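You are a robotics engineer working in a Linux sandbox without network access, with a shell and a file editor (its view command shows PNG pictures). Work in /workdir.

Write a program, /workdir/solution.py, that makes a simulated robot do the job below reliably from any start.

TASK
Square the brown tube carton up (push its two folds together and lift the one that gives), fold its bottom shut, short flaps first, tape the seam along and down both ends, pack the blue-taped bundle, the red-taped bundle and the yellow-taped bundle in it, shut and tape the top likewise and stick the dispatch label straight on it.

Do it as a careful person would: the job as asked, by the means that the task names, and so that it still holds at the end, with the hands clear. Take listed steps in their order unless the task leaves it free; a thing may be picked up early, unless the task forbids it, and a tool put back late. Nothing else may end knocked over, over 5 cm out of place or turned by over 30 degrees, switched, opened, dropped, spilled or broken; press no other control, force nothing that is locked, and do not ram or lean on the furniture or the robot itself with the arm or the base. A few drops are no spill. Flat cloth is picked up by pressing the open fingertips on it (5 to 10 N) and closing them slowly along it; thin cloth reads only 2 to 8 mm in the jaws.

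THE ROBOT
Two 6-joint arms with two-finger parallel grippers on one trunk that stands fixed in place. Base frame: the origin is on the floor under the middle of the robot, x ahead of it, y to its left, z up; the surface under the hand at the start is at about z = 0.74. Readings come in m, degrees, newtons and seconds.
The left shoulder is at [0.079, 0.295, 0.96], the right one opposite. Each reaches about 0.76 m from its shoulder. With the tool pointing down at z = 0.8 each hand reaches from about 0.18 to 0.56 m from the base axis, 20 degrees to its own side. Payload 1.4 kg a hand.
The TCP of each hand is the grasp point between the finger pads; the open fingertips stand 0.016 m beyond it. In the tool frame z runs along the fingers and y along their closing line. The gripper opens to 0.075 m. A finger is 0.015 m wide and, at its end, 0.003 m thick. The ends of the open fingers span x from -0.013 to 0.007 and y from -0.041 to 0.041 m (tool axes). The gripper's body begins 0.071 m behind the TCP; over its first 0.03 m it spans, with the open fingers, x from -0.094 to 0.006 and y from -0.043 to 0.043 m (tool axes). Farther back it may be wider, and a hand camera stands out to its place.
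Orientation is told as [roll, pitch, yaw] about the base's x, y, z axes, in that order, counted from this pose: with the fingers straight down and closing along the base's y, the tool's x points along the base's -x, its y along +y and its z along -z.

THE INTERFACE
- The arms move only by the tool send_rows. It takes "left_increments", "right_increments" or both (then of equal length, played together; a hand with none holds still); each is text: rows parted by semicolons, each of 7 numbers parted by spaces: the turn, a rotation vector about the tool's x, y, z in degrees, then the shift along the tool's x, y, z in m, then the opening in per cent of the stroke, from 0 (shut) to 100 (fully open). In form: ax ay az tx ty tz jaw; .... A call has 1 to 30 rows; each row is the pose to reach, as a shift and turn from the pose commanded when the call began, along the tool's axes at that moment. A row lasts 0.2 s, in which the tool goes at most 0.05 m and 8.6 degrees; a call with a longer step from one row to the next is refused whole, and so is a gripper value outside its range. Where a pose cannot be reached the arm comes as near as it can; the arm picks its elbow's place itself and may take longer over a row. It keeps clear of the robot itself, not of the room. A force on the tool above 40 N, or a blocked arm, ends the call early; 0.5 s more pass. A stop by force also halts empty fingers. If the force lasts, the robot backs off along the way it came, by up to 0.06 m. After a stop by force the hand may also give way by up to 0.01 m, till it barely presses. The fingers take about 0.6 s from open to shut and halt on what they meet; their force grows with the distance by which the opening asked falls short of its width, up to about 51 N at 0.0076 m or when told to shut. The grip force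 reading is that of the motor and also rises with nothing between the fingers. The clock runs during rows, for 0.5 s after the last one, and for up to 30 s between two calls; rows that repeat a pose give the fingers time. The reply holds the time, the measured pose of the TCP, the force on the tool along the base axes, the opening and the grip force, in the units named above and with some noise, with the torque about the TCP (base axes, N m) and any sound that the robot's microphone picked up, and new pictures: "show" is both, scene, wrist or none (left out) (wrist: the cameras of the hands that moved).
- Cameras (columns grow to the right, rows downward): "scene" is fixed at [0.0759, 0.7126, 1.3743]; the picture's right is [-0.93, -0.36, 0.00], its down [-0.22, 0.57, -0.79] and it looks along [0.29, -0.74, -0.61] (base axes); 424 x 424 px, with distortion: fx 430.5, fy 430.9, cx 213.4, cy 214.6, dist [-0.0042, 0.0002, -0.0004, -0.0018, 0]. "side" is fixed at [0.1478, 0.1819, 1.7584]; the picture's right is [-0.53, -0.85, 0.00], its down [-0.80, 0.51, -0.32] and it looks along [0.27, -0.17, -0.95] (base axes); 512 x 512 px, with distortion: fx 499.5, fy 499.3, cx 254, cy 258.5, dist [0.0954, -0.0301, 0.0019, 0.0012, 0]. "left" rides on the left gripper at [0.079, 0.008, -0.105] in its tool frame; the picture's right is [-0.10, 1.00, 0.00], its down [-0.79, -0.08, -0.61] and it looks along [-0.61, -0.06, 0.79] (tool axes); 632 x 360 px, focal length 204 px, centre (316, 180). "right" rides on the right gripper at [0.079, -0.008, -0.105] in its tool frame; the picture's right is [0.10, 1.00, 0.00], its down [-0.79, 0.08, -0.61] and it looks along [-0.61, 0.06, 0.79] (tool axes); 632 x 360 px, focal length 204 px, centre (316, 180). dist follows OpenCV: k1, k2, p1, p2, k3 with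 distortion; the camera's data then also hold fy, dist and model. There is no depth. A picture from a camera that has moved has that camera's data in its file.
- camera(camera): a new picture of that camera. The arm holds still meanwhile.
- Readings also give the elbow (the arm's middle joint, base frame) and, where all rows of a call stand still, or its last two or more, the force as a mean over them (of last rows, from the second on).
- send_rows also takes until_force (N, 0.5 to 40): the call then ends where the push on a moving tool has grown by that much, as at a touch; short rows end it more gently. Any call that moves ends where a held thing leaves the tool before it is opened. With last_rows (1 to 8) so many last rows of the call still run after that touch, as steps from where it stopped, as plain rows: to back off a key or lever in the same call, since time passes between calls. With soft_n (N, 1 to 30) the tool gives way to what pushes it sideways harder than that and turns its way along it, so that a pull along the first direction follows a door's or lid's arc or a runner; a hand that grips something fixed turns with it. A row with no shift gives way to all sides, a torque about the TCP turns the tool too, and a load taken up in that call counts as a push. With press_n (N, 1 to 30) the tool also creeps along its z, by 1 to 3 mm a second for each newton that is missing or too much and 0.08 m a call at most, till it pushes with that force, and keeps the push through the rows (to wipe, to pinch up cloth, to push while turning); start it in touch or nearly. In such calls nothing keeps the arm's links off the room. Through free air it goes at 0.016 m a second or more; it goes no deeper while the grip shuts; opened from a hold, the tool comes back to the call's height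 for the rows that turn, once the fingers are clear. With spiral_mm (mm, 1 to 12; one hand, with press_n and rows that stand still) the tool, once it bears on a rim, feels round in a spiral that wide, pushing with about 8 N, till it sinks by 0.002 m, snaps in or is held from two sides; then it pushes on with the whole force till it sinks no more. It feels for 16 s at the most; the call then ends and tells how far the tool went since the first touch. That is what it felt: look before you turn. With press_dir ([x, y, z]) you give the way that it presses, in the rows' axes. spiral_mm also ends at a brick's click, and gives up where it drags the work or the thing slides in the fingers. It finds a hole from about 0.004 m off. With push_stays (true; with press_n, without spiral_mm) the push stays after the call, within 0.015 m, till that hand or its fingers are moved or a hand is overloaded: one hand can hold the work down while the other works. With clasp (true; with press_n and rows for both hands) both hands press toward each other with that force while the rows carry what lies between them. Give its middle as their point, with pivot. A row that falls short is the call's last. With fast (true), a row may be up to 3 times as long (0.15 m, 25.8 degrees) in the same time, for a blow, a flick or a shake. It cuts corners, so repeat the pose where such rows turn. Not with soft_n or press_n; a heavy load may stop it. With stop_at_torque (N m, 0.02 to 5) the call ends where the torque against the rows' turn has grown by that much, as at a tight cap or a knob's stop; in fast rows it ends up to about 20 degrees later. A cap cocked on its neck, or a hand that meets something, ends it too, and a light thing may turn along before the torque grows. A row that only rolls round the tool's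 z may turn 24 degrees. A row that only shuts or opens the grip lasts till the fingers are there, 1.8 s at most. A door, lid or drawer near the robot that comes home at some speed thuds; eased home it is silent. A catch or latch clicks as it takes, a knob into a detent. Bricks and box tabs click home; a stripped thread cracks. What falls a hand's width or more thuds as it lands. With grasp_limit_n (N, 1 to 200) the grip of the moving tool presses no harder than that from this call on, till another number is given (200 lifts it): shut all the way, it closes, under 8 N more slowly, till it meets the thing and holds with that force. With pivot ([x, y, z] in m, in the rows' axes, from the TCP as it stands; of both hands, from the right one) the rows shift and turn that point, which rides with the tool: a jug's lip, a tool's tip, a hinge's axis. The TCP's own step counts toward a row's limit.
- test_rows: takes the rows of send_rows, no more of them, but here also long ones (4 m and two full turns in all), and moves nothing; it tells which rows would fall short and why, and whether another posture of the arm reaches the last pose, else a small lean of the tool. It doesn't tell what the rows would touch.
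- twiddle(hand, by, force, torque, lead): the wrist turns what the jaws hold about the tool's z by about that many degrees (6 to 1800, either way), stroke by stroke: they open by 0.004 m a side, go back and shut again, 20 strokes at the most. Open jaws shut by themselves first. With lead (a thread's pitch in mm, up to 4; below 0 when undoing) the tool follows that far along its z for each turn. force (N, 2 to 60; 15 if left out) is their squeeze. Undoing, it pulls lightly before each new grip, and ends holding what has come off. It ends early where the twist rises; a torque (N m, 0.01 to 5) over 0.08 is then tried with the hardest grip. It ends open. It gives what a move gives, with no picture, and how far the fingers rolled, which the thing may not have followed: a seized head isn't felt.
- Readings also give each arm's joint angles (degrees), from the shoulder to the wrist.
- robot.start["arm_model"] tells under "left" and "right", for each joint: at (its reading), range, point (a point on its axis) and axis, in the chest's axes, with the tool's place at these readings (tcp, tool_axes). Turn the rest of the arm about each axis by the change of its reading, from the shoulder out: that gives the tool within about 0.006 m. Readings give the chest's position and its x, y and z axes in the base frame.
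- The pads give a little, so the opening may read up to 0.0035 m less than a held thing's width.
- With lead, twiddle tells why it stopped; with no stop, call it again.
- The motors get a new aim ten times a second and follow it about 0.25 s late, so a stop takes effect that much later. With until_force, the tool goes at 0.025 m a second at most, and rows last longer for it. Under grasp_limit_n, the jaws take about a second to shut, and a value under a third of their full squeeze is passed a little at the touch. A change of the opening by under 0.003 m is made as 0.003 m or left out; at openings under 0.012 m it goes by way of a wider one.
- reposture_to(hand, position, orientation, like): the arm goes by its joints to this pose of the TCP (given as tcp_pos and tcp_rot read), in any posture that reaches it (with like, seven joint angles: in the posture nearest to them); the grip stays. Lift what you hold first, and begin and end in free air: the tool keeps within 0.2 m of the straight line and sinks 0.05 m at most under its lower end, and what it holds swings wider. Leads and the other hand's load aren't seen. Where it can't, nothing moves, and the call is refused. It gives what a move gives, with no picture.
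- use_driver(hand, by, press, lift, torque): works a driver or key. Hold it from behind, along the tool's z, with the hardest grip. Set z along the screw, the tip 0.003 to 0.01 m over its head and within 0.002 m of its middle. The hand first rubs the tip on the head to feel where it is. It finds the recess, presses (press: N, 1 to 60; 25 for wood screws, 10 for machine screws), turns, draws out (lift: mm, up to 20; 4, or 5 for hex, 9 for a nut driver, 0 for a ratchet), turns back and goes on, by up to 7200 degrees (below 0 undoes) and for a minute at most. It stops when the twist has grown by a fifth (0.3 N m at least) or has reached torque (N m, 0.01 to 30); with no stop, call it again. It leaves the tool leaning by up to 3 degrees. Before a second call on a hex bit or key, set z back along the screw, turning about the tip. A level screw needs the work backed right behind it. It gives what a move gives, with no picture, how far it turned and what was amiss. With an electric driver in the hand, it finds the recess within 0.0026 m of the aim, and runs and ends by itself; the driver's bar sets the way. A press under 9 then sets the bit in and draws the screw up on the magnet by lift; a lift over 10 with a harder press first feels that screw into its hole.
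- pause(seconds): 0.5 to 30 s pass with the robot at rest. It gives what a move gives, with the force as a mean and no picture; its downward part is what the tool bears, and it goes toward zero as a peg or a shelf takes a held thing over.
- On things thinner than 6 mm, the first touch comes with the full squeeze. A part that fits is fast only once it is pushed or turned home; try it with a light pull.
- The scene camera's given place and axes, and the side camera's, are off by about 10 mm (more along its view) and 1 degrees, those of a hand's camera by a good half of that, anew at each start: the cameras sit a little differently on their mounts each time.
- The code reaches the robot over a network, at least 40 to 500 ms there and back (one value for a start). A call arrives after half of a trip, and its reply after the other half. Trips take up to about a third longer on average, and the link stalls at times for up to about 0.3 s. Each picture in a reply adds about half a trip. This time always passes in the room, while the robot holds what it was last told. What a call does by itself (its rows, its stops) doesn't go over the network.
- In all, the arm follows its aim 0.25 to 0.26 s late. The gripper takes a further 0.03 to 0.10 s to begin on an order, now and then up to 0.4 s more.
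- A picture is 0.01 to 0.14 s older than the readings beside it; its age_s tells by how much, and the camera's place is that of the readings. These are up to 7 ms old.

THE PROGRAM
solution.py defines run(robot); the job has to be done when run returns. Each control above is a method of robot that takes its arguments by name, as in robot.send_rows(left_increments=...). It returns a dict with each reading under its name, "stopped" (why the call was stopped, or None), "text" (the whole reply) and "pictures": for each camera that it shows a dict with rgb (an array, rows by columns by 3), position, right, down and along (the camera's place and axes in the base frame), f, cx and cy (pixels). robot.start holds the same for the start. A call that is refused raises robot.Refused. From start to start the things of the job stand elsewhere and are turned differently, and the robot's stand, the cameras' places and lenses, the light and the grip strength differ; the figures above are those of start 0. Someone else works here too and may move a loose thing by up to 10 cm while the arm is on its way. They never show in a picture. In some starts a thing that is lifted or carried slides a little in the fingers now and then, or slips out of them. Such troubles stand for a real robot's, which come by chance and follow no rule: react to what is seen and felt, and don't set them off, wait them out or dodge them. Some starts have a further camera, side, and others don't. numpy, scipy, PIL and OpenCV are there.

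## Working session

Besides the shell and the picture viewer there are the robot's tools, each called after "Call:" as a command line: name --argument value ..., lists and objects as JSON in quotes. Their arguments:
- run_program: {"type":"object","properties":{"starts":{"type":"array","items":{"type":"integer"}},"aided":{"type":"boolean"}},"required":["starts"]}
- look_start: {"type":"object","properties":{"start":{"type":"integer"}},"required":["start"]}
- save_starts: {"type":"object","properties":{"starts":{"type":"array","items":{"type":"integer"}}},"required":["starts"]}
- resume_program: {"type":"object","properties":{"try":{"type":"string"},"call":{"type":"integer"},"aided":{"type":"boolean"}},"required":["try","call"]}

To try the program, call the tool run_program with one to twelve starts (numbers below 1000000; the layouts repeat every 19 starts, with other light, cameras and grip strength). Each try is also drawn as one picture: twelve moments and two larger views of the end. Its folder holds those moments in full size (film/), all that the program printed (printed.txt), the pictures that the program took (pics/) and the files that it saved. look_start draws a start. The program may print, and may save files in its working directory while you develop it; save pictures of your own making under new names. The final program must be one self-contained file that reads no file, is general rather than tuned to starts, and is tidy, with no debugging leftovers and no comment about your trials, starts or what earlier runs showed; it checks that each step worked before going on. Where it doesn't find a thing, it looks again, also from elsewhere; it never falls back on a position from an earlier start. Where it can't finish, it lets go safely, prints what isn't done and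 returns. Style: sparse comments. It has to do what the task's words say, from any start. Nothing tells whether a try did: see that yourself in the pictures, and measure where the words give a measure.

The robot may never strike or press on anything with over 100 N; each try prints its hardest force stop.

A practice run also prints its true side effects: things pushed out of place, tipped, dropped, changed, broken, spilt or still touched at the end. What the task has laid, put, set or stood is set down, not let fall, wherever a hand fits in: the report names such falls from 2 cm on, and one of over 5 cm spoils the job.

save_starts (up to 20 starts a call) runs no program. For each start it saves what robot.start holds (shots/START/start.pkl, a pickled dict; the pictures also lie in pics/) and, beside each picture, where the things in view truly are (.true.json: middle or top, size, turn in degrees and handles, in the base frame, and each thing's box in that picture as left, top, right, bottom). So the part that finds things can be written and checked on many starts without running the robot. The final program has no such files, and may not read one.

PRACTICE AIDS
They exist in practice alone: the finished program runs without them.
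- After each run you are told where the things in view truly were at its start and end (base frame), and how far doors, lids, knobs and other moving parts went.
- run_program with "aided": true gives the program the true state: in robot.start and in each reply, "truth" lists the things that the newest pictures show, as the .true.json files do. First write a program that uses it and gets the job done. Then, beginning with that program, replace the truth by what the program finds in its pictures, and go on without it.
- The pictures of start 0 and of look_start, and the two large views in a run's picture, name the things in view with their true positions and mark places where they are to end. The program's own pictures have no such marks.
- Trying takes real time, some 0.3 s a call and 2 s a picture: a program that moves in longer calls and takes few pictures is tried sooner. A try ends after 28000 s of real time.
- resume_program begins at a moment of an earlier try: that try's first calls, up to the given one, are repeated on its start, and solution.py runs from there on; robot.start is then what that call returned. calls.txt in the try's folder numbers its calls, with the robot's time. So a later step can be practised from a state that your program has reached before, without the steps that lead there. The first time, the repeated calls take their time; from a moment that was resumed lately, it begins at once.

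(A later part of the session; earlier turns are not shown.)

```bash
cd /workdir; cat src/80_closing.py | head -c 29000
```

```text
# ---------------------------------------------------------------- folding the flaps

class Folding(Opening):
    @plan(swing=(-20, 0, 20), lean=(66, 72, 76), along=(-0.02, 0, 0.02))
    def creasing(self, carton, k, c):
        hand, R = "left" if k else "right", carton.wall(k).R @ aim(c.swing, c.lean)

        def edge(angle):
            return with_point(EDGE, carton.flap(k, angle) @ vec(0, c.along, FLAP - 0.002), R)

        arm = self.stance(hand, edge(column(0, 0, 40, 80)).moved(z=column(0.04, 0, 0, 0)))
        ease = least(self.ease(arm), 10 + self.ease(arm, avoid=[*carton.walls(), carton.leaf(1), carton.leaf(3)]))
        return SimpleNamespace(ease=ease, hand=hand, edge=edge, ready={hand: (edge(carton.flaps[k]).moved(z=0.04), 0)})

    def crease(self, k):
        """From across the carton, the fingers' sloping edge bears down on a short flap, which slides inward along it."""
        m = self.prepare(self.creasing, k)
        hand, first = m.hand, self.carton.flaps[k]
        angles = np.linspace(first, 82, 9)
        down = m.edge(angles)
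        self.move(0.1, **{hand: m.edge(first).moved(z=0.008)})
        self.move(0.05, **{hand: pushing(hand, down, np.interp(angles - first, (0, 10, 35), (3, 5, 7))[:, None] * down.R[:, 0], EDGE)})
        self.move(0.1, **{hand: [m.edge(vec(65, 45, 25)), m.edge(10).moved(z=0.04)]})
        self.bend(**{OTHER[hand]: 52})
        self.review([hand], *self.guesses())

    def far_grip(self, carton, c):
        return lambda angle, at=carton.at: pinch(carton.but(at=at).flap(3, angle), c.along, 0.058, -1, c.lean)

    @plan(lean=(54, 74, 86), along=(0.075, 0.088, 0.1))
    def dragging(self, carton, goal, c):
        far, angle = self.far_grip(carton, c), 50 * (carton.flaps[3] > 25)
        on_way = carton.but(at=carton.at.blend(goal, column(0.25, 0.5, 0.75, 1)))
        arms = self.stance("left", far(angle, on_way.at)), self.stance("left", far(0.8 * angle, goal).along(z=column(0, -0.045)), 30)
        return SimpleNamespace(ease=least(*map(self.ease, arms), self.room(on_way.bulk(0.06)), self.support(on_way.bulk()) + 25))

    @plan(**dragging.ranges, swing=(-5, 0, 15), near_lean=(54, 74, 86), near_along=(0.075, 0.088, 0.1))
    def folding(self, carton, goal, c):
        def across(angle, lean, out=0.0):
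            return with_point(LENS, carton.flap(2, angle).moved(z=CARD) @ vec(0.002 + out, -0.015, 0.058), carton.frame.R @ aim(c.swing, lean))

        def near(angle):
            return pinch(carton.flap(1, angle), c.near_along, 0.058, -1, c.near_lean)

        far, first = self.far_grip(carton, c), carton.flaps[3]
        away = across(90, 46).moved(*np.moveaxis(toward(carton.at, column(0, -0.05), column(0.015, 0.03), column(0.03, 0.1)), -1, 0))
        ready = {"left": (far(first).along(z=-0.045), 40)}
        eases = [self.ease(self.stance("left", far(first).along(z=column(-0.045, 0)), 40))]
        if goal is not None:
            eases += [self.dragging(carton.but(flaps=TRAPPED), goal, c).ease]
        if first < 25:
            right = self.stance("right", across(column(40, 70, 100, 100), column(72, 78, 40, 40), column(0.035, 0, 0, 0)))
            eases += [self.ease(self.stance("left", far(column(0, 0, 0, 40))), right) + 8, self.ease(self.stance("right", away)), self.ease(self.stance("left", far(80)))]
            ready["right"] = (across(carton.flaps[2] - 8, 72, 0.03), 0)
        if carton.flaps[1] < 25:
            right = near(column(0, 0, 40, 80, 42)).along(z=column(-0.045, 0, 0, 0, -0.045))
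            eases += [self.ease(self.stance("right", right, 20), self.stance("left", far(48)))]
        return SimpleNamespace(ease=least(*eases), far=far, near=near, across=across, away=away, ready=ready)

    def roll(self, hand, grip, angles, down=7.0):
        self.move(0.05, 20, **{hand: pushing(hand, grip(vec(*angles)), -np.reshape(down, (-1, 1)) * UP)})
        if not 0.001 < self.width(hand) < 0.006:
            raise Trouble("the flap is not in the fingers")

    def nip(self, hand, grip, angle):
        self.move(0.06, **{hand: grip(angle)})
        self.grip(hand, 0)
        self.roll(hand, grip, [angle], 0)

    def leave(self, hand, pose):
        self.move(0.05, 20, **{hand: pose})
        self.grip(hand, 30)
        self.move(0.08, **{hand: pose.along(z=-0.045)})

    def bend(self, **angles):
        self.place(self.carton.but(flaps=[angles.get(name, angle) for name, angle in zip(("left", "near", "right", "far"), self.carton.flaps)]))

    def trap(self, m):
        """The right hand holds both short flaps down, with its tip and its camera, while the left rolls the far flap over them."""
        angles, leans, forces = np.array([(40, 72, 0), (55, 75, 3), (70, 78, 4), (85, 78, 4), (90, 62, 4), (95, 46, 5), (100, 40, 5)], float).T
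        self.move(0.05, 20, right=pushing("right", m.across(angles, leans), -forces[:, None] * self.carton.flap(2, angles).R[..., 0], LENS))
        self.roll("left", m.far, np.linspace(self.carton.flaps[3], 40, 5))
        self.move(0.1, right=m.away)
        self.roll("left", m.far, (50, 60, 70, 80, 80, 65, 48), (7, 7, 7, 7, 8, 5, 2.5))
        self.bend(left=86, right=86, far=48)

    def fold_near(self, m):
        first = self.carton.flaps[1]
        self.grip("right", 40)
        self.go("right", m.near(first).along(z=-0.045))
        self.nip("right", m.near, first)
        self.roll("right", m.near, (*np.linspace(first, 80, 9), 80, 65, 50), (7,) * 9 + (8, 5, 2))
        self.leave("right", m.near(42))
        self.bend(near=42)

    def drag(self, m, goal):
        """The left hand takes the carton along by the flap that it pinches."""
        self.rest("right")
        angle = 50 * (self.carton.flaps[3] > 25)
        lifted = not angle and not self.carton.sealed
        for _ in range(3):
            at = self.carton.at
            far, turned = at.gap(goal)
            if far < 0.008 and turned < 3:
                break
            pull = 5.0 * self.carton.sealed * unit(goal.p - at.p) * min(1.0, far / 0.01) + (1.0 if lifted else -2.5) * UP
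            on_way = m.far(angle, at.blend(goal, np.linspace(0, 1, 9))).moved(z=0.015 * lifted)
            self.move(0.06, 20, left=pushing("left", on_way, pull))
            self.roll("left", lambda angle: m.far(angle, goal), [angle], 0 if lifted else 2.5)
            grip, tool = goal.inv() @ m.far(angle, goal), self.tool("left")
            yaw = (tool @ grip.inv()).yaw
            self.place(self.carton.but(at=spot(*(tool.p - rz(yaw) @ grip.p)[:2], yaw)))
            if not self.inspect(["left"], 1.5):
                raise Trouble("the carton has not followed")
        self.leave("left", m.far(0.84 * angle, self.carton.at))
        self.bend(far=0.8 * angle)
        self.review(["left"], *self.guesses())

    def fold(self, goal):
        """Folds whichever long flaps are still open, and brings the carton to where it can be taped."""
        m = self.prepare(self.folding, goal)
        self.nip("left", m.far, self.carton.flaps[3])
        if self.carton.flaps[3] < 25:
            self.trap(m)
        if self.carton.flaps[1] < 25:
            self.roll("left", m.far, [48], 2.5)
            self.fold_near(m)
        self.drag(m, goal)

    def folding_uses(self, carton):
        return [(self.creasing, carton, 2), (self.creasing, carton, 0), (self.folding, carton, None)]


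# ---------------------------------------------------------------- taping

NOSE = ROLLER + GUN_MIDDLE * UP
GUN_UPRIGHT = np.array([[-1.0, 0, 0], [0, 0, 1], [0, 1, 0]])

# The roller's way: place along the seam, height, the gun's tilt, and the push along and down.
UP_THE_END = np.array([(-0.134, -0.061, 75, 5, 0), (-0.134, -0.005, 75, 5, 0), (-0.131, 0.009, 75, 3, 3), (-0.122, 0.013, 72, 0, 5), (-0.03, 0.013, 70, 0, 5)])
ALONG_THE_TOP = np.array([(0.04, 0.013, 55, 0, 5), (0.11, 0.013, 35, 0, 5), (0.118, 0.015, 30, 0, 4), (0.124, 0.013, 30, 0, 3), (0.128, 0.008, 30, 0, 2)])
DOWN_THE_END = np.array([(0.128, 0, 30, 0, 1), (0.126, -0.006, 30, -2, 0), (0.124, -0.012, 30, -5, 0), (0.124, -0.025, 30, -6, 0), (0.124, -0.061, 30, -6, 0)])
CUT = np.array([(0.124, -0.061, 44, -5, 0), (0.124, -0.061, 57, -5, 0)])


def gun_grip(backward, lean, along=-0.061):
    return Pose(vec(along, -0.017, GUN_MIDDLE - 0.006), aim(180 * backward, lean))


class Taping(Folding):
    @plan(along=(-0.14, -0.062, -0.06, 8), lean=(-10, 10, 50))
    def turning(self, at, goal, c):
        grip, on_way = gun_grip(False, c.lean, c.along), at.blend(goal, column(0, 0, 0.33, 0.66, 1, 1))
        arm = self.stance("right", on_way.moved(z=column(0.05, 0, 0, 0, 0, 0.05)) @ grip, GUN.jaw)
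        boxes = GUN.boxes(at.blend(goal, column(0.33, 0.66, 1)))
        clear = [8 + 1000 * self.carton.bulk(FLAP).distance(box.points((3, 2, 1))).min(-1) for box in boxes]
        ease = least(self.ease(arm, avoid=self.boxes["carton"], without=[GUN.name]) + 5, *clear, *[self.room(box, [GUN.name]) for box in boxes],
                     self.support(Box(on_way, (-0.03, -0.04, 0), (0.09, 0.05, 0))))
        return SimpleNamespace(ease=ease, grip=grip, ready={"right": ((at @ grip).moved(z=0.05), GUN.jaw)})

    @plan(lean=(-12, 0, 12))
    def wielding(self, at, c):
        grip = gun_grip(True, c.lean)
        arm = self.stance("right", at.moved(z=column(0.1, 0)) @ grip, GUN.jaw)
        ease = self.ease(arm, avoid=self.boxes["carton"], without=[GUN.name])
        return SimpleNamespace(ease=ease, grip=grip, ready={"right": ((at @ grip).moved(z=0.06), GUN.jaw)})

    def turn_gun(self, goal):
        """Draws the gun along the table by its handle."""
        grip = self.grasp(GUN, self.turning, goal).grip
        at = self.at[GUN.name]
        self.hold("right", grip, GUN.balls, GUN.weight / 3)
        self.move(0.05, 20, right=at.blend(goal, np.linspace(0, 1, 5)) @ grip)
        self.hold("right")
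        self.exact(0.003, right=goal @ grip)
        self.lay(GUN, goal)

    def take_gun(self, lean):
        """Taping needs the hand the other way round on the handle than the gun's place allows, so it is turned first."""
        if self.best(self.wielding, self.at[GUN.name], lean=(lean, lean, lean)).ease < 8:
            at, held = self.at[GUN.name], plan(lean=(lean, lean, lean))(lambda at, c: self.wielding(at, c))
            x, y, yaw = *at.p[:2], at.yaw
            self.turn_gun(self.best_spot(lambda goal: [(self.turning, at, goal), (held, goal)], x=(0.22, x, 0.7), y=(-0.65, y, 0), yaw=(20, 65, 150))[0])
        self.lift(GUN, self.wielding, lean=(lean, lean, lean))

    @plan(lean=(-12, 0, 12), astride_swing=(-25, 0, 25), astride_lean=(30, 45, 72), aside_at=(-0.01, 0.02, 0.05), aside_swing=(-15, 30, 75), aside_lean=(30, 50, 72))
    def taping(self, carton, c):
        frame, grip = carton.frame, self.grips.get(GUN.name) or gun_grip(True, c.lean)
        held = np.column_stack([gun_grip(True, np.mean(c.lean)).inv() @ GUN.balls[:, :3], GUN.balls[:, 3]])

        def gun(x, z, tilt):
            return frame @ with_point(NOSE, vec(x, 0, z), ry(-np.asarray(tilt)) @ GUN_UPRIGHT) @ grip

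        def astride(z):
            return frame @ with_point(TIP, vec(0.085, 0, z), aim(180 + c.astride_swing, c.astride_lean))

        def aside(z):
            return frame @ with_point(TIP, vec(c.aside_at, -0.066, z), aim(90 + c.aside_swing, c.aside_lean))

        early = self.stance("right", gun(column(-0.175, -0.134, -0.122, -0.03), column(0, -0.061, 0.013, 0.013), column(75, 75, 72, 70)), 29, held)
        late = self.stance("right", gun(column(-0.03, 0.04, 0.128, 0.134, 0.134, 0.165), column(0.013, 0.013, 0.013, -0.061, -0.061, -0.05), column(70, 55, 30, 30, 57, 57)), 29, held)
        ease = least(self.ease(early, self.stance("left", astride(column(0.09, 0.005, 0.005, 0.03)), 50)),
                     self.ease(late, self.stance("left", aside(column(0.04, 0, 0, 0, 0, 0)))))
        return SimpleNamespace(ease=ease, gun=gun, astride=astride, aside=aside, roller=grip.inv() @ NOSE,
                               ready={"right": (gun(-0.175, 0, 75), 0), "left": (astride(0.09), 100)})

    def draw(self, m, way, speed=0.03):
        x, z, tilt, along, down = way.T
        self.move(speed, 15, right=pushing("right", m.gun(x, z, tilt), toward(self.carton.at, along, 0, -down), m.roller))

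    def tape(self):
        """The left hand holds the long flaps down, then the carton, while the right draws the gun up, along and down."""
        lean = self.best(self.taping, self.carton).c.lean
        self.take_gun(lean)
        m = self.prepare(self.taping, lean=lean)
        self.check_grip(GUN, *HANDS)
        m = self.suited(self.taping, self.carton, m.c)
        for z, down, jaw in ((0.062, 0, 100), (0.045, 6, 100), (0.035, 9, 75), (0.025, 11, 58), (0.015, 14, 45), (0.005, 18, 35)):
            self.move(0.05, jaw={"left": jaw}, left=pushing("left", m.astride(z), -down * UP))
        self.move(0.08, right=[m.gun(-0.16, -0.061, 75), m.gun(-0.142, -0.061, 75)])
        self.draw(m, UP_THE_END)
        self.move(0.1, left=[pushing("left", m.astride(0.005), -10 * UP), m.astride(0.01), m.astride(0.05)])
        self.move(0.15, jaw={"left": 0}, left=m.aside(0.04))
        self.move(0.08, left=[m.aside(0.005), pushing("left", m.aside(0.002), -20 * UP)])
        self.draw(m, ALONG_THE_TOP, 0.04)
        self.draw(m, DOWN_THE_END, 0.02)
        self.draw(m, CUT)
        self.move(0.05, right=m.gun(0.17, -0.05, 57))
        self.move(0.1, left=[m.aside(0.005), m.aside(0.05)])
        self.place(self.carton.but(flaps=SHUT))
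        self.rest("left")
        self.lay(GUN, self.at[GUN.name])
        self.review(["left"], *self.guesses())

    def tape_shows(self, views, face, alongs):
        """Whether a stripe of another colour runs along a face's x axis, wherever it is in sight."""
        points = face @ vec(alongs[:, None], vec(*np.linspace(-0.015, 0.015, 5), -0.062, -0.048, 0.048, 0.062), 0)
        contrast = np.full(len(alongs), np.nan)
        for view in views:
            colours = np.log(pick(view.rgb, view.project(points)) + 10)
            difference = norm(np.median(colours[:, :5], 1) - np.median(colours[:, 5:], 1))
            seen = view.sees(points).all(1) & (unit(view.pose.p - points[:, 2]) @ face.R[:, 2] > 0.25)
            contrast = np.fmax(contrast, np.where(seen, difference, np.nan))
        return (contrast < 0.07).mean() < 0.4

    def taped(self):
        carton = self.carton
        if min(carton.flaps) < 78:
            return False
        views = self.shoot(*self.fixed)
        for k, hand in ((0, "left"), (2, "right")):
            wall = carton.wall(k)
            facing = wall.yaw + 180
            if self.peer(hand, wall @ vec(0, 0, -0.02), (facing - 65, facing, facing + 65, 12), (10, 40, 62, 8), (0.15, 0.22, 0.45), self.wary(0.03)):
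                views += self.shoot(hand)
        ends = [self.tape_shows(views, carton.wall(k) @ Pose((CARD / 2, 0, 0), ry(90)), np.linspace(0.008, 0.034, 6)) for k in (0, 2)]
        return all(ends) and self.tape_shows(views, carton.frame.along(z=CARD / 2), np.linspace(-0.11, 0.11, 12))

    def taping_spot(self, carton):
        def uses(at):
            there = carton.but(at=at)
            return [(self.taping, there), (self.dragging, carton.but(flaps=TRAPPED), at)]

        return self.best_spot(uses, x=(0.28, 0.44, 0.62), y=(-0.32, -0.04, 0.25), yaw=(100, 145, 185))

    def shut(self):
        carton = self.carton
        if min(carton.flaps[1::2]) > 25 and self.best(self.taping, carton).ease > (-7 if self.moves > 1 else 1):
            return self.tape()
        for k in (2, 0):
            if max(carton.flaps[k], carton.flaps[3]) < 25:
                return self.crease(k)
        self.fold(self.taping_spot(carton)[0])
        self.moves += 1

    def folding_spot(self, lying, hand, *more):
        def uses(at):
            upright = Carton(at, 90, OPEN, lying.sealed)
            return [*self.folding_uses(upright), (self.standing, lying, hand, at), *[(method, upright) for method in more]]

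        return self.best_spot(uses, x=(0.28, 0.39, 0.58), y=(-0.2, 0.02, 0.25), yaw=(65, 90, 125))

    def raise_up(self, *more):
        if self.carton.corner < 68:
            return self.open_up()
        hand = "right" if self.best(self.grasping, self.carton, "right").ease > 5 else max(HANDS, key=lambda hand: self.best(self.grasping, self.carton, hand).ease)
        self.stand(hand, self.folding_spot(self.carton, hand, *more)[0])

    def stand_up(self, *more):
        self.persist(lambda: not isinstance(self.carton, Lying), lambda: self.raise_up(*more))

    def close(self):
        self.moves = 0
        self.persist(self.taped, self.shut, 10)
```

```bash
cd /workdir; cat src/10_geometry.py src/20_arm.py src/30_motion.py | head -c 29500
```

```text
"""Squares a tube carton up, tapes its bottom, packs three bundles, tapes its top and labels it."""
import math
from types import SimpleNamespace

import cv2
import numpy as np
from scipy.sparse.csgraph import shortest_path
from scipy.spatial.transform import Rotation


class Trouble(Exception):
    """A step did not work."""


# ---------------------------------------------------------------- geometry (metres and degrees; all of it takes arrays)

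UP = np.array([0.0, 0.0, 1.0])
TABLE = 0.74


def vec(*parts):
    return np.stack(np.broadcast_arrays(*parts), -1).astype(float)


def column(*values):
    """Moments of a motion, laid across the candidates of a search."""
    return np.array(values, float)[:, None]


def norm(v):
    return np.linalg.norm(v, axis=-1)


def unit(v):
    return v / (norm(v)[..., None] + 1e-12)


def sin(deg):
    return np.sin(np.radians(deg))


def cos(deg):
    return np.cos(np.radians(deg))


def wrap(deg, period=360.0):
    return (deg + period / 2) % period - period / 2


def heading(v):
    return np.degrees(np.arctan2(v[..., 1], v[..., 0]))


def least(*scores):
    """For each candidate, its worst score over all moments; a little less where others are nearly as bad."""
    scores = np.array(np.broadcast_arrays(*[s.min(0) if np.ndim(s) > 1 else s for s in scores]))
    return scores.min(0) - 2.5 * np.log(np.exp((scores.min(0) - scores) / 2.5).sum(0))


def spin(axis, deg):
    R = np.zeros(np.shape(deg) + (3, 3))
    i, j = (axis + 1) % 3, (axis + 2) % 3
    R[..., axis, axis] = 1
    R[..., i, i] = R[..., j, j] = cos(deg)
    R[..., j, i] = sin(deg)
    R[..., i, j] = -R[..., j, i]
    return R


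def rx(deg):
    return spin(0, deg)


def ry(deg):
    return spin(1, deg)


def rz(deg):
    return spin(2, deg)


def act(R, v):
    v = np.asarray(v, float)
    return v @ R.T if R.ndim == 2 else np.einsum("...ij,...j->...i", R, v)


def flip(R):
    return np.swapaxes(R, -1, -2)


def rotvec(R):
    return Rotation.from_matrix(np.array(R).reshape(-1, 3, 3)).as_rotvec(degrees=True).reshape(R.shape[:-1])


def from_rotvec(v):
    return Rotation.from_rotvec(np.array(v, float).reshape(-1, 3), degrees=True).as_matrix().reshape(np.shape(v) + (3,))


class Pose:
    def __init__(self, p=(0, 0, 0), R=np.eye(3)):
        self.p, self.R = np.asarray(p, float), np.asarray(R, float)

    def __matmul__(self, other):
        if isinstance(other, Pose):
            return Pose(self @ other.p, self.R @ other.R)
        return act(self.R, other) + self.p

    def listed(self):
        shape = np.broadcast_shapes(self.p.shape[:-1], self.R.shape[:-2])
        places = np.broadcast_to(self.p, shape + (3,)).reshape(-1, 3)
        return [Pose(p, R) for p, R in zip(places, np.broadcast_to(self.R, shape + (3, 3)).reshape(-1, 3, 3))]

    def inv(self):
        return Pose(-act(flip(self.R), self.p), flip(self.R))

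    def moved(self, x=0.0, y=0.0, z=0.0):
        return Pose(self.p + vec(x, y, z), self.R)

    def along(self, x=0.0, y=0.0, z=0.0):
        return Pose(self @ vec(x, y, z), self.R)

    def turned(self, R):
        return Pose(self.p, self.R @ R)

    def blend(self, other, share):
        share = np.asarray(share, float)[..., None]
        return Pose(self.p + share * (other.p - self.p), self.R @ from_rotvec(share * rotvec(flip(self.R) @ other.R)))

    def gap(self, other):
        return norm(other.p - self.p), norm(rotvec(flip(self.R) @ other.R))

    @property
    def yaw(self):
        return heading(self.R[..., 0])


def spot(x, y, yaw, z=TABLE):
    return Pose(vec(x, y, z), rz(yaw))


def stacked(poses):
    return Pose([pose.p for pose in poses], [pose.R for pose in poses])


def nudge(values):
    return Pose(values[:3], from_rotvec(values[3:6]))


class Box:
    def __init__(self, pose, low, high):
        self.pose, self.half = pose.along(*np.add(low, high) / 2), np.subtract(high, low) / 2

    def distance(self, points):
        """From points, which run along their last axis but one, to the box; negative inside."""
        x, y, z = (points[..., k] - np.float32(self.pose.p[..., k, None]) for k in range(3))
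        R, half = np.float32(self.pose.R)[..., None], np.float32(self.half)
        a, b, c = (np.abs(x * R[..., 0, k, :] + y * R[..., 1, k, :] + z * R[..., 2, k, :]) - half[k] for k in range(3))
        outside = np.sqrt(np.maximum(a, 0) ** 2 + np.maximum(b, 0) ** 2 + np.maximum(c, 0) ** 2)
        return outside + np.minimum(np.maximum(np.maximum(a, b), c), 0)

    def points(self, count=(2, 2, 2)):
        grid = vec(*np.meshgrid(*[np.linspace(-h, h, n) if n > 1 else [0] for h, n in zip(self.half, count)])).reshape(-1, 3)
        return self.pose.p[..., None, :] + grid @ flip(self.pose.R)

    def hit(self, origin, rays):
        """How far each ray gets before it enters the box."""
        start, rays = self.pose.inv() @ origin, rays @ self.pose.R + 1e-9
        a, b = (-self.half - start) / rays, (self.half - start) / rays
        near, far = np.minimum(a, b).max(-1), np.maximum(a, b).min(-1)
        return np.where((near < far) & (near > 0), near, np.inf)


def spans(ranges):
    """A range is (low, wished, high[, weight]) or a fixed value. Gives the free ones' columns, and a way to name values."""
    free = {name: (*r, 4.0)[:4] for name, r in ranges.items() if isinstance(r, tuple)}
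    return *np.array(list(free.values()), float).T, lambda values: SimpleNamespace(**{**ranges, **dict(zip(free, values))})


def search(score, enough=25.0, effort=1, **ranges):
    """Values whose scores are all good and that stay near the wished ones."""
    low, wished, high, weight, named = spans(ranges)
    rng = np.random.default_rng(1)
    count = 40 * len(low) * effort
    trials = np.vstack([np.clip(wished, low, high), rng.uniform(low, high, (2 * count, len(low)))])
    kept = np.zeros((0, len(low) + 2))
    for step in range(5 + 2 * effort):
        scores = np.array([np.broadcast_to(part, len(trials)) for part in score(named(trials.T))])
        worth = np.where(scores > 0, -enough * np.expm1(-2 * np.abs(scores) / enough), 3 * scores).sum(0)
        worth -= (2 * (trials - wished) / (high - low + 1e-9)) ** 2 @ weight
        kept = np.vstack([kept, np.column_stack([trials, scores.min(0), worth])])
        kept = kept[np.argsort(-kept[:, -1])[:count // 10]]
        a, b, c = kept[rng.integers(len(kept), size=(3, count)), :-2]
        noise = rng.normal(size=a.shape) * (high - low) * 0.12 * 0.7 ** step
        trials = np.clip(a + 0.5 * (b - c) + noise * (rng.random(a.shape) < 0.5), low, high)
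    best = named(kept[0, :-2])
    best.ease = kept[0, -2]
    return best


# ---------------------------------------------------------------- the arms' build

HANDS = ("left", "right")
OTHER = {"left": "right", "right": "left"}
ROOT = {"left": vec(0.06, 0.3, 0.96), "right": vec(0.06, -0.3, 0.96)}
UPPER, FORE, FORE_BEND = 0.264, math.hypot(0.245, 0.06), math.atan2(0.06, 0.245)
WRIST_LINK, WRIST_TO_TCP = 0.074, vec(0.044, 0, 0.1663)
LOW, HIGH = vec(-148, -88, 2, -88, -88, -118), vec(148, 118, 175, 88, 88, 118)
DOWN = np.diag([-1.0, 1.0, -1.0])
STROKE = 0.075

# Points of the tool: the fingertips, the fingers' straight edge, the camera's front.
TIP, EDGE, LENS = vec(-0.002, 0, 0.016), vec(0.007, 0, -0.012), vec(0.085, 0, -0.103)

STIFFNESS = np.radians([80, 80, 80, 11, 10, 10])
FRICTION_LAG = vec(0.2, 0.42, 0.1, 0.15, 0.17, 0.18)
LAG_SPREAD = vec(0.25, 0.45, 0.3, 0.3, 0.3, 0.3)
LINK_GIVE = vec(0, 0.03, 0.02, 0.42, 0.45, 0.4)


def aim(yaw, lean=0.0, roll=0.0):
    """Fingers down with the camera behind them, leant toward the heading yaw, then rolled about themselves."""
    return rz(yaw) @ ry(-lean) @ DOWN @ rz(roll)


def with_point(point, place, R):
    """The tool's pose that has one of its points at a place."""
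    return Pose(place - act(R, point), R)


def forward(hand, q):
    """The tool's pose, and a point and the axis of each joint."""
    R1 = rz(q[..., 0])
    R3 = R1 @ ry(q[..., 1] + q[..., 2] - 90)
    R4 = R3 @ ry(q[..., 3])
    R = R4 @ rz(q[..., 4]) @ rx(q[..., 5]) @ ry(90)
    shoulder = ROOT[hand] + 0.02 * R1[..., 0]
    elbow = shoulder + UPPER * (R1 @ ry(q[..., 1]))[..., 2]
    knuckle = elbow + R3 @ vec(0.245, 0, 0.06)
    wrist = knuckle + WRIST_LINK * R4[..., 0]
    points = np.stack([shoulder - 0.02 * R1[..., 0], shoulder, elbow, knuckle, wrist, wrist], -2)
    axes = np.stack([R1[..., 2], R1[..., 1], R1[..., 1], R1[..., 1], R4[..., 2], R[..., 2]], -2)
    return Pose(wrist + R @ WRIST_TO_TCP, R), points, axes


def tool_at(hand, q):
    return forward(hand, q)[0]


def solve(hand, pose):
    """The joint angles for a pose, and the reach that is left."""
    wx, wy, wz = np.moveaxis(pose.p - pose.R @ WRIST_TO_TCP - ROOT[hand], -1, 0)
    q1 = np.arctan2(wy, wx)
    c, s = np.cos(q1), np.sin(q1)
    across = [c * pose.R[..., 1, k] - s * pose.R[..., 0, k] for k in range(3)]
    pitch = np.arctan2(-pose.R[..., 2, 2], c * pose.R[..., 0, 2] + s * pose.R[..., 1, 2])
    r = np.hypot(wx, wy) - 0.02 - WRIST_LINK * np.cos(pitch)
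    z = wz + WRIST_LINK * np.sin(pitch)
    d = np.hypot(r, z)
    bend = np.arccos(np.clip((d * d - UPPER ** 2 - FORE ** 2) / (2 * UPPER * FORE), -1, 0.995))
    q2 = np.arctan2(r, z) - np.arctan2(FORE * np.sin(bend), UPPER + FORE * np.cos(bend))
    q3 = bend + FORE_BEND
    q = vec(q1, q2, q3, pitch - q2 - q3 + math.pi / 2, np.arcsin(np.clip(across[2], -1, 1)), np.arctan2(across[0], across[1]))
    return wrap(np.degrees(q)), UPPER + FORE - 0.004 - d


def levers(hand, q, point):
    """The joint torques for a unit force along each base axis at a point of the tool."""
    tool, points, axes = forward(hand, q)
    return np.cross(axes, (tool @ point)[..., None, :] - points)


def pushing(hand, pose, force, point=TIP):
    """The command under which the soft arm stands at this pose while it pushes with this force."""
    q = solve(hand, pose)[0]
    return tool_at(hand, q + act(levers(hand, q, point), force) / STIFFNESS)


def sag(hand, q):
    """How far the links bend under their own weight, which the readings do not show."""
    tool, points, axes = forward(hand, q)
    middles = (points[..., 1:5, :] + points[..., 2:, :]) / 2
    centres = np.concatenate([middles, (tool @ vec(-0.03, 0, -0.1))[..., None, :]], -2)
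    weights = np.triu(np.tile(vec(13.7, 9.8, 4.5, 3.9, 8.8), (6, 1)), -1)
    arms = np.cross(axes[..., None, :], centres[..., None, :, :] - points[..., None, :])[..., 2]
    return -(arms * weights).sum(-1) * LINK_GIVE


# ---------------------------------------------------------------- room to move

FINGER = np.array([(-0.003, 0, 0.009, 0.007), (-0.008, 0.001, -0.008, 0.011), (-0.022, 0.004, -0.026, 0.014),
                   (-0.044, 0.008, -0.045, 0.015), (-0.010, 0.008, -0.050, 0.015), (-0.080, 0.013, -0.058, 0.012)])
HAND = np.array([(x, y, -0.086, 0.016) for x in (-0.079, -0.044, -0.009) for y in (-0.034, 0.034)]
                + [(-0.044, 0, -0.125, 0.034), (0.04, 0, -0.122, 0.01), (0.087, 0, -0.113, 0.019)])
WRIST = np.array([(0.074, 0, 0, 0.036), (0.08, 0, 0.03, 0.03), (0.071, 0, 0.065, 0.037)])
FOREARM = np.array([(0.248, 0, 0.057, 0.05), (0.2, 0, 0.062, 0.043), (0.15, 0, 0.066, 0.037), (0.1, 0, 0.06, 0.038), (0.032, 0, 0.054, 0.066)])
UPPER_ARM = np.array([(0, 0, 0.26, 0.047), (0, 0, 0.18, 0.058), (0, 0, 0.1, 0.055), (0, 0, 0.03, 0.06)])
FINGERS, GRIPPER = 2 * len(FINGER), 2 * len(FINGER) + len(HAND)
NOTHING = np.zeros((0, 4))
ARM_GAP = 0.008
SWEEP = vec(7, 7, 6, 4.5, 3.5, 2)
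TABLE_TOP = Box(Pose(), (-1, -2, TABLE - 1), (2, 2, TABLE))
TRUNK = [Box(Pose(), (-0.06, -0.41, 0.775), (0.18, 0.41, 0.835)), Box(Pose(), (-0.082, -0.035, 0.8), (-0.012, 0.035, 1.8))] + [
    Box(Pose(root), (-0.05, -0.05, -0.13), (0.05, 0.05, 0.04)) for root in ROOT.values()]


class Stance:
    """An arm at some joint angles, as balls that fill its fingers, its hand, what it holds and its links."""

    def __init__(self, hand, q, jaw=0.0, held=NOTHING, reach=1.0):
        self.hand, self.q, self.reach = hand, q, reach
        tool, points, _ = forward(hand, q)
        finger, base = FINGER + vec(0, jaw * STROKE / 200, 0, 0), rz(q[..., 0])
        links = [(tool.p, tool.R, np.vstack([finger, finger * vec(1, -1, 1, 1), HAND, held])),
                 (points[..., 3, :], base @ ry(q[..., 1:4].sum(-1) - 90), WRIST),
                 (points[..., 2, :], base @ ry(q[..., 1:3].sum(-1) - 90), FOREARM), (points[..., 1, :], base @ ry(q[..., 1]), UPPER_ARM)]
        centres = np.concatenate([p[..., None, :] + balls[:, :3] @ flip(R) for p, R, balls in links], -2)
        self.centres = np.moveaxis(np.ascontiguousarray(np.moveaxis(centres, -1, 0), np.float32), 0, -1)
        self.radii = np.float32(np.concatenate([balls[:, 3] for _, _, balls in links]))

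    def gap(self, box, first=0):
        return 1000 * (box.distance(self.centres[..., first:-3, :]) - self.radii[first:-3]).min(-1)

    def apart(self, other):
        a, b = np.ascontiguousarray(self.centres), other.centres
        squares = (a * a).sum(-1)[..., None] + (b * b).sum(-1)[..., None, :] - 2 * a @ np.ascontiguousarray(flip(b))
        gaps = np.sqrt(np.abs(squares)) - (self.radii[:, None] + other.radii)
        return 1000 * (gaps.reshape(*gaps.shape[:-2], -1).min(-1) - ARM_GAP)


def route(clearance, a, b, gap):
    """Joint angles that lead from a to b clear of everything, or None."""
    rng = np.random.default_rng(0)
    first, last = clearance(a) - 2, clearance(b) - 2
    far = lambda u, v: norm((u - v) * SWEEP)
    free = lambda q: clearance(q) > np.minimum(gap, np.minimum(first + 0.1 * far(q, a), last + 0.1 * far(q, b)))
    line = lambda u, v: np.linspace(u, v, 2 + int(far(u, v) / 6))
    if free(line(a, b)).all():
        return [a, b]
    for count in (120, 450):
        clouds = ((a, 20), (b, 20), (a, 60), (b, 60), ((a + b) / 2, 110))
        nodes = np.vstack([centre + rng.normal(size=(count, 6)) * size / SWEEP for centre, size in clouds])
        nodes = np.vstack([a, b, nodes[free(nodes)][:900]])
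        cost = far(nodes[:, None], nodes) ** 1.3 + 60
        checked = set()
        for _ in range(count):
            before = shortest_path(cost, indices=0, return_predecessors=True)[1]
            way = [1]
            while way[0] > 0:
                way.insert(0, before[way[0]])
            if way[0] < 0:
                break
            edges = set(zip(way, way[1:]))
            blocked = {edge for edge in edges - checked if not free(line(*nodes[list(edge)])).all()}
            if not blocked:
                return list(nodes[way])
            checked |= edges - blocked
            for i, j in blocked:
                cost[i, j] = cost[j, i] = 0
    return None


# ---------------------------------------------------------------- motion

class Arms:
    """Moves the arms in true coordinates: the joints' offsets are taken off orders and put on readings."""

    def __init__(self, robot):
        self.robot, self.reply = robot, robot.start
        self.offset = {hand: np.zeros(6) for hand in HANDS}
        self.told = {hand: self.reading(hand) for hand in HANDS}
        self.jaw = {hand: min(100.0, 100 * self.width(hand) / STROKE) for hand in HANDS}
        self.held = {hand: NOTHING for hand in HANDS}
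        self.load = {hand: (0.0, TIP) for hand in HANDS}
        self.adrift = set(HANDS)
        self.boxes = {"trunk": TRUNK}

    def reading(self, hand):
        R = Rotation.from_euler("xyz", self.reply[hand + "_tcp_rot"], degrees=True).as_matrix()
        return Pose(self.reply[hand + "_tcp_pos"], R @ DOWN)

    def width(self, hand):
        return self.reply[hand + "_width"]

    def true_joints(self, hand, pose):
        q = solve(hand, pose)[0] + self.offset[hand]
        return q + sag(hand, q)

    def hold(self, hand, grip=Pose(), balls=NOTHING, weight=0.0):
        """Notes what the hand carries: the tool's pose and some balls, both in the thing's axes."""
        self.held[hand] = np.column_stack([grip.inv() @ balls[:, :3], balls[:, 3]])
        self.load[hand] = (weight, grip.inv() @ vec(0, 0, 0.025))

    def give(self, hand, q):
        weight, middle = self.load[hand]
        return act(levers(hand, q, middle), weight * UP) / STIFFNESS

    def orders(self, hand, path):
        """What to command for a path; each joint is aimed a little beyond its goal, to make up for its friction."""
        before, lag = self.true_joints(hand, self.reading(hand)), 0.0
        for q in [solve(hand, pose)[0] for part in path for pose in part.listed()]:
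            before, lag = q, np.clip(lag + 6 * (q - before), -1, 1)
            yield tool_at(hand, np.clip(q + lag * FRICTION_LAG + self.give(hand, q) - sag(hand, q) - self.offset[hand], LOW + 0.5, HIGH - 0.5))

    def tool(self, hand):
        return tool_at(hand, self.true_joints(hand, self.reading(hand)))

    def aimed_joints(self, hand):
        q = self.true_joints(hand, self.told[hand])
        return q - self.give(hand, q)

    def aimed(self, hand):
        return tool_at(hand, self.aimed_joints(hand))

    def felt(self, hand, point=TIP):
        """The force with which that point of the tool pushes, from how far the joints give."""
        q = self.true_joints(hand, self.reading(hand))
        give = (self.aimed_joints(hand) - q) / LAG_SPREAD
        return np.linalg.lstsq(levers(hand, q, point) / (STIFFNESS * LAG_SPREAD)[:, None], give, rcond=None)[0]

    def stance(self, hand, pose=None, jaw=0.0, held=NOTHING):
        if pose is None:
            return Stance(hand, self.true_joints(hand, self.reading(hand)), self.jaw[hand], self.held[hand])
        q, reach = solve(hand, pose)
        return Stance(hand, q, jaw, held, reach)

    def obstacles(self, *without):
        return [box for name, group in self.boxes.items() if name not in without for box in group]

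    def ease(self, *stances, beside=None, touch=(), avoid=(), without=()):
        """The least gap in mm, where a degree to a joint's limit counts as three; the fingers may touch some boxes."""
        boxes = self.obstacles("carton", *without)
        scores = [stances[0].apart(other) for other in (*stances[1:], beside) if other]
        for s in stances:
            q = s.q - self.offset[s.hand]
            scores += [5 + 3 * np.minimum(q - LOW, HIGH - q).min(-1), 4 + 1500 * s.reach]
            scores += [s.gap(box) for box in (*boxes, *avoid)] + [s.gap(box, FINGERS) for box in (TABLE_TOP, *touch)]
        return least(*scores)

    def send(self, rows, **options):
        count = len(next(iter(rows.values())))
        for first in range(0, count, 30):
            parts, texts = {hand: todo[first:first + 30] for hand, todo in rows.items()}, {}
            for hand, part in parts.items():
                steps = self.told[hand].inv() @ stacked([pose for pose, _ in part])
                texts[hand + "_increments"] = ";".join("%.3f %.3f %.3f %.5f %.5f %.5f %.1f" % (*turn, *shift, jaw)
                                                       for turn, shift, (_, jaw) in zip(rotvec(steps.R), steps.p, part))
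            self.reply = self.robot.send_rows(**texts, **options)
            for hand, part in parts.items():
                self.told[hand], self.jaw[hand] = part[-1]
            if self.reply["stopped"] or "out of reach" in self.reply["text"]:
                self.told.update({hand: self.reading(hand) for hand in rows})
                self.adrift.update(rows)
                raise Trouble("a move was cut short (%s)" % (self.reply["stopped"] or "out of reach"))

    def move(self, speed=0.1, turn=30.0, jaw=None, **paths):
        """The hands pass their poses in step."""
        paths = {hand: [self.told[hand], *self.orders(hand, path if isinstance(path, list) else [path])] for hand, path in paths.items()}
        rows = {hand: [] for hand in paths}
        for k in range(1, max(map(len, paths.values()))):
            legs = {hand: (path[min(k, len(path)) - 1], path[min(k, len(path) - 1)]) for hand, path in paths.items()}
            far, turned = np.max([a.gap(b) for a, b in legs.values()], 0)
            count = max(1, math.ceil(5 * max(far / speed, turned / turn)))
            for hand, (a, b) in legs.items():
                opening = (jaw or {}).get(hand, self.jaw[hand])
                rows[hand] += [(pose, opening) for pose in a.blend(b, np.arange(1, count + 1) / count).listed()]
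        self.send(rows)

    def grip(self, hand, jaw, force=200):
        if jaw != self.jaw[hand]:
            self.send({hand: [(self.told[hand], jaw)]}, grasp_limit_n=force)

    def exact(self, tolerance=0.0012, speed=0.05, **poses):
        """Brings the tools closely to their poses in free air."""
        for _ in range(3):
            if poses:
                self.move(speed, **poses)
            poses = {hand: pose for hand, pose in poses.items() if (np.abs(self.tool(hand).p - pose.p) > tolerance).any()}

    def feel_table(self, **poses):
        """Presses fingertips lightly on the table. Gives for each hand how much higher than reckoned it meets it."""
        self.move(0.05, **{hand: [pose.moved(z=0.008), pushing(hand, pose, -3 * UP)] for hand, pose in poses.items()})
        errors = {hand: (self.tool(hand) @ TIP - pose @ TIP)[2] for hand, pose in poses.items()}
        return {hand: error if error > -0.007 else 0.0 for hand, error in errors.items()}

    def anchor(self, hand):
        """After a stop the commanded pose is known only roughly; an absolute order settles it."""
        try:
            self.reply = self.robot.reposture_to(hand=hand, position=list(self.reply[hand + "_tcp_pos"]),
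                                                 orientation=list(self.reply[hand + "_tcp_rot"]),
                                                 like=list(self.reply[hand + "_joint angles"]))
            self.adrift.discard(hand)
        except self.robot.Refused:
            pass

    def go(self, hand, goal, speed=0.24, without=()):
        """Travels to a pose round whatever is in the way."""
        if hand in self.adrift:
            self.told[hand] = self.reading(hand)
            self.anchor(hand)
        other = self.stance(OTHER[hand])
        boxes = [TABLE_TOP, *self.obstacles(*without)]

        def clearance(q):
            s, read = Stance(hand, q, self.jaw[hand], self.held[hand]), q - self.offset[hand]
            return np.min([6 * np.minimum(read - LOW, HIGH - read).min(-1), s.apart(other)] + [s.gap(box) for box in boxes], 0)

        for gap in (25, 12, 4):
            way = route(clearance, self.stance(hand).q, solve(hand, goal)[0], gap)
            if way:
                break
        else:
            raise Trouble("no way for the %s hand" % hand)
        poses, speed = [], min(speed, 0.15) if self.load[hand][0] else speed
        for a, b in zip(way, way[1:]):
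            fine = np.linspace(a, b, 21)
            far, turned = 20 * np.max(tool_at(hand, fine[:-1]).gap(tool_at(hand, fine[1:])), 1)
            count = max(1, math.ceil(max(far / 0.19, turned / 33) / speed))
            poses += [tool_at(hand, np.linspace(a, b, count + 1)[1:]), tool_at(hand, b)]
        self.move(0.245, 42, **{hand: poses[:-1]})
```

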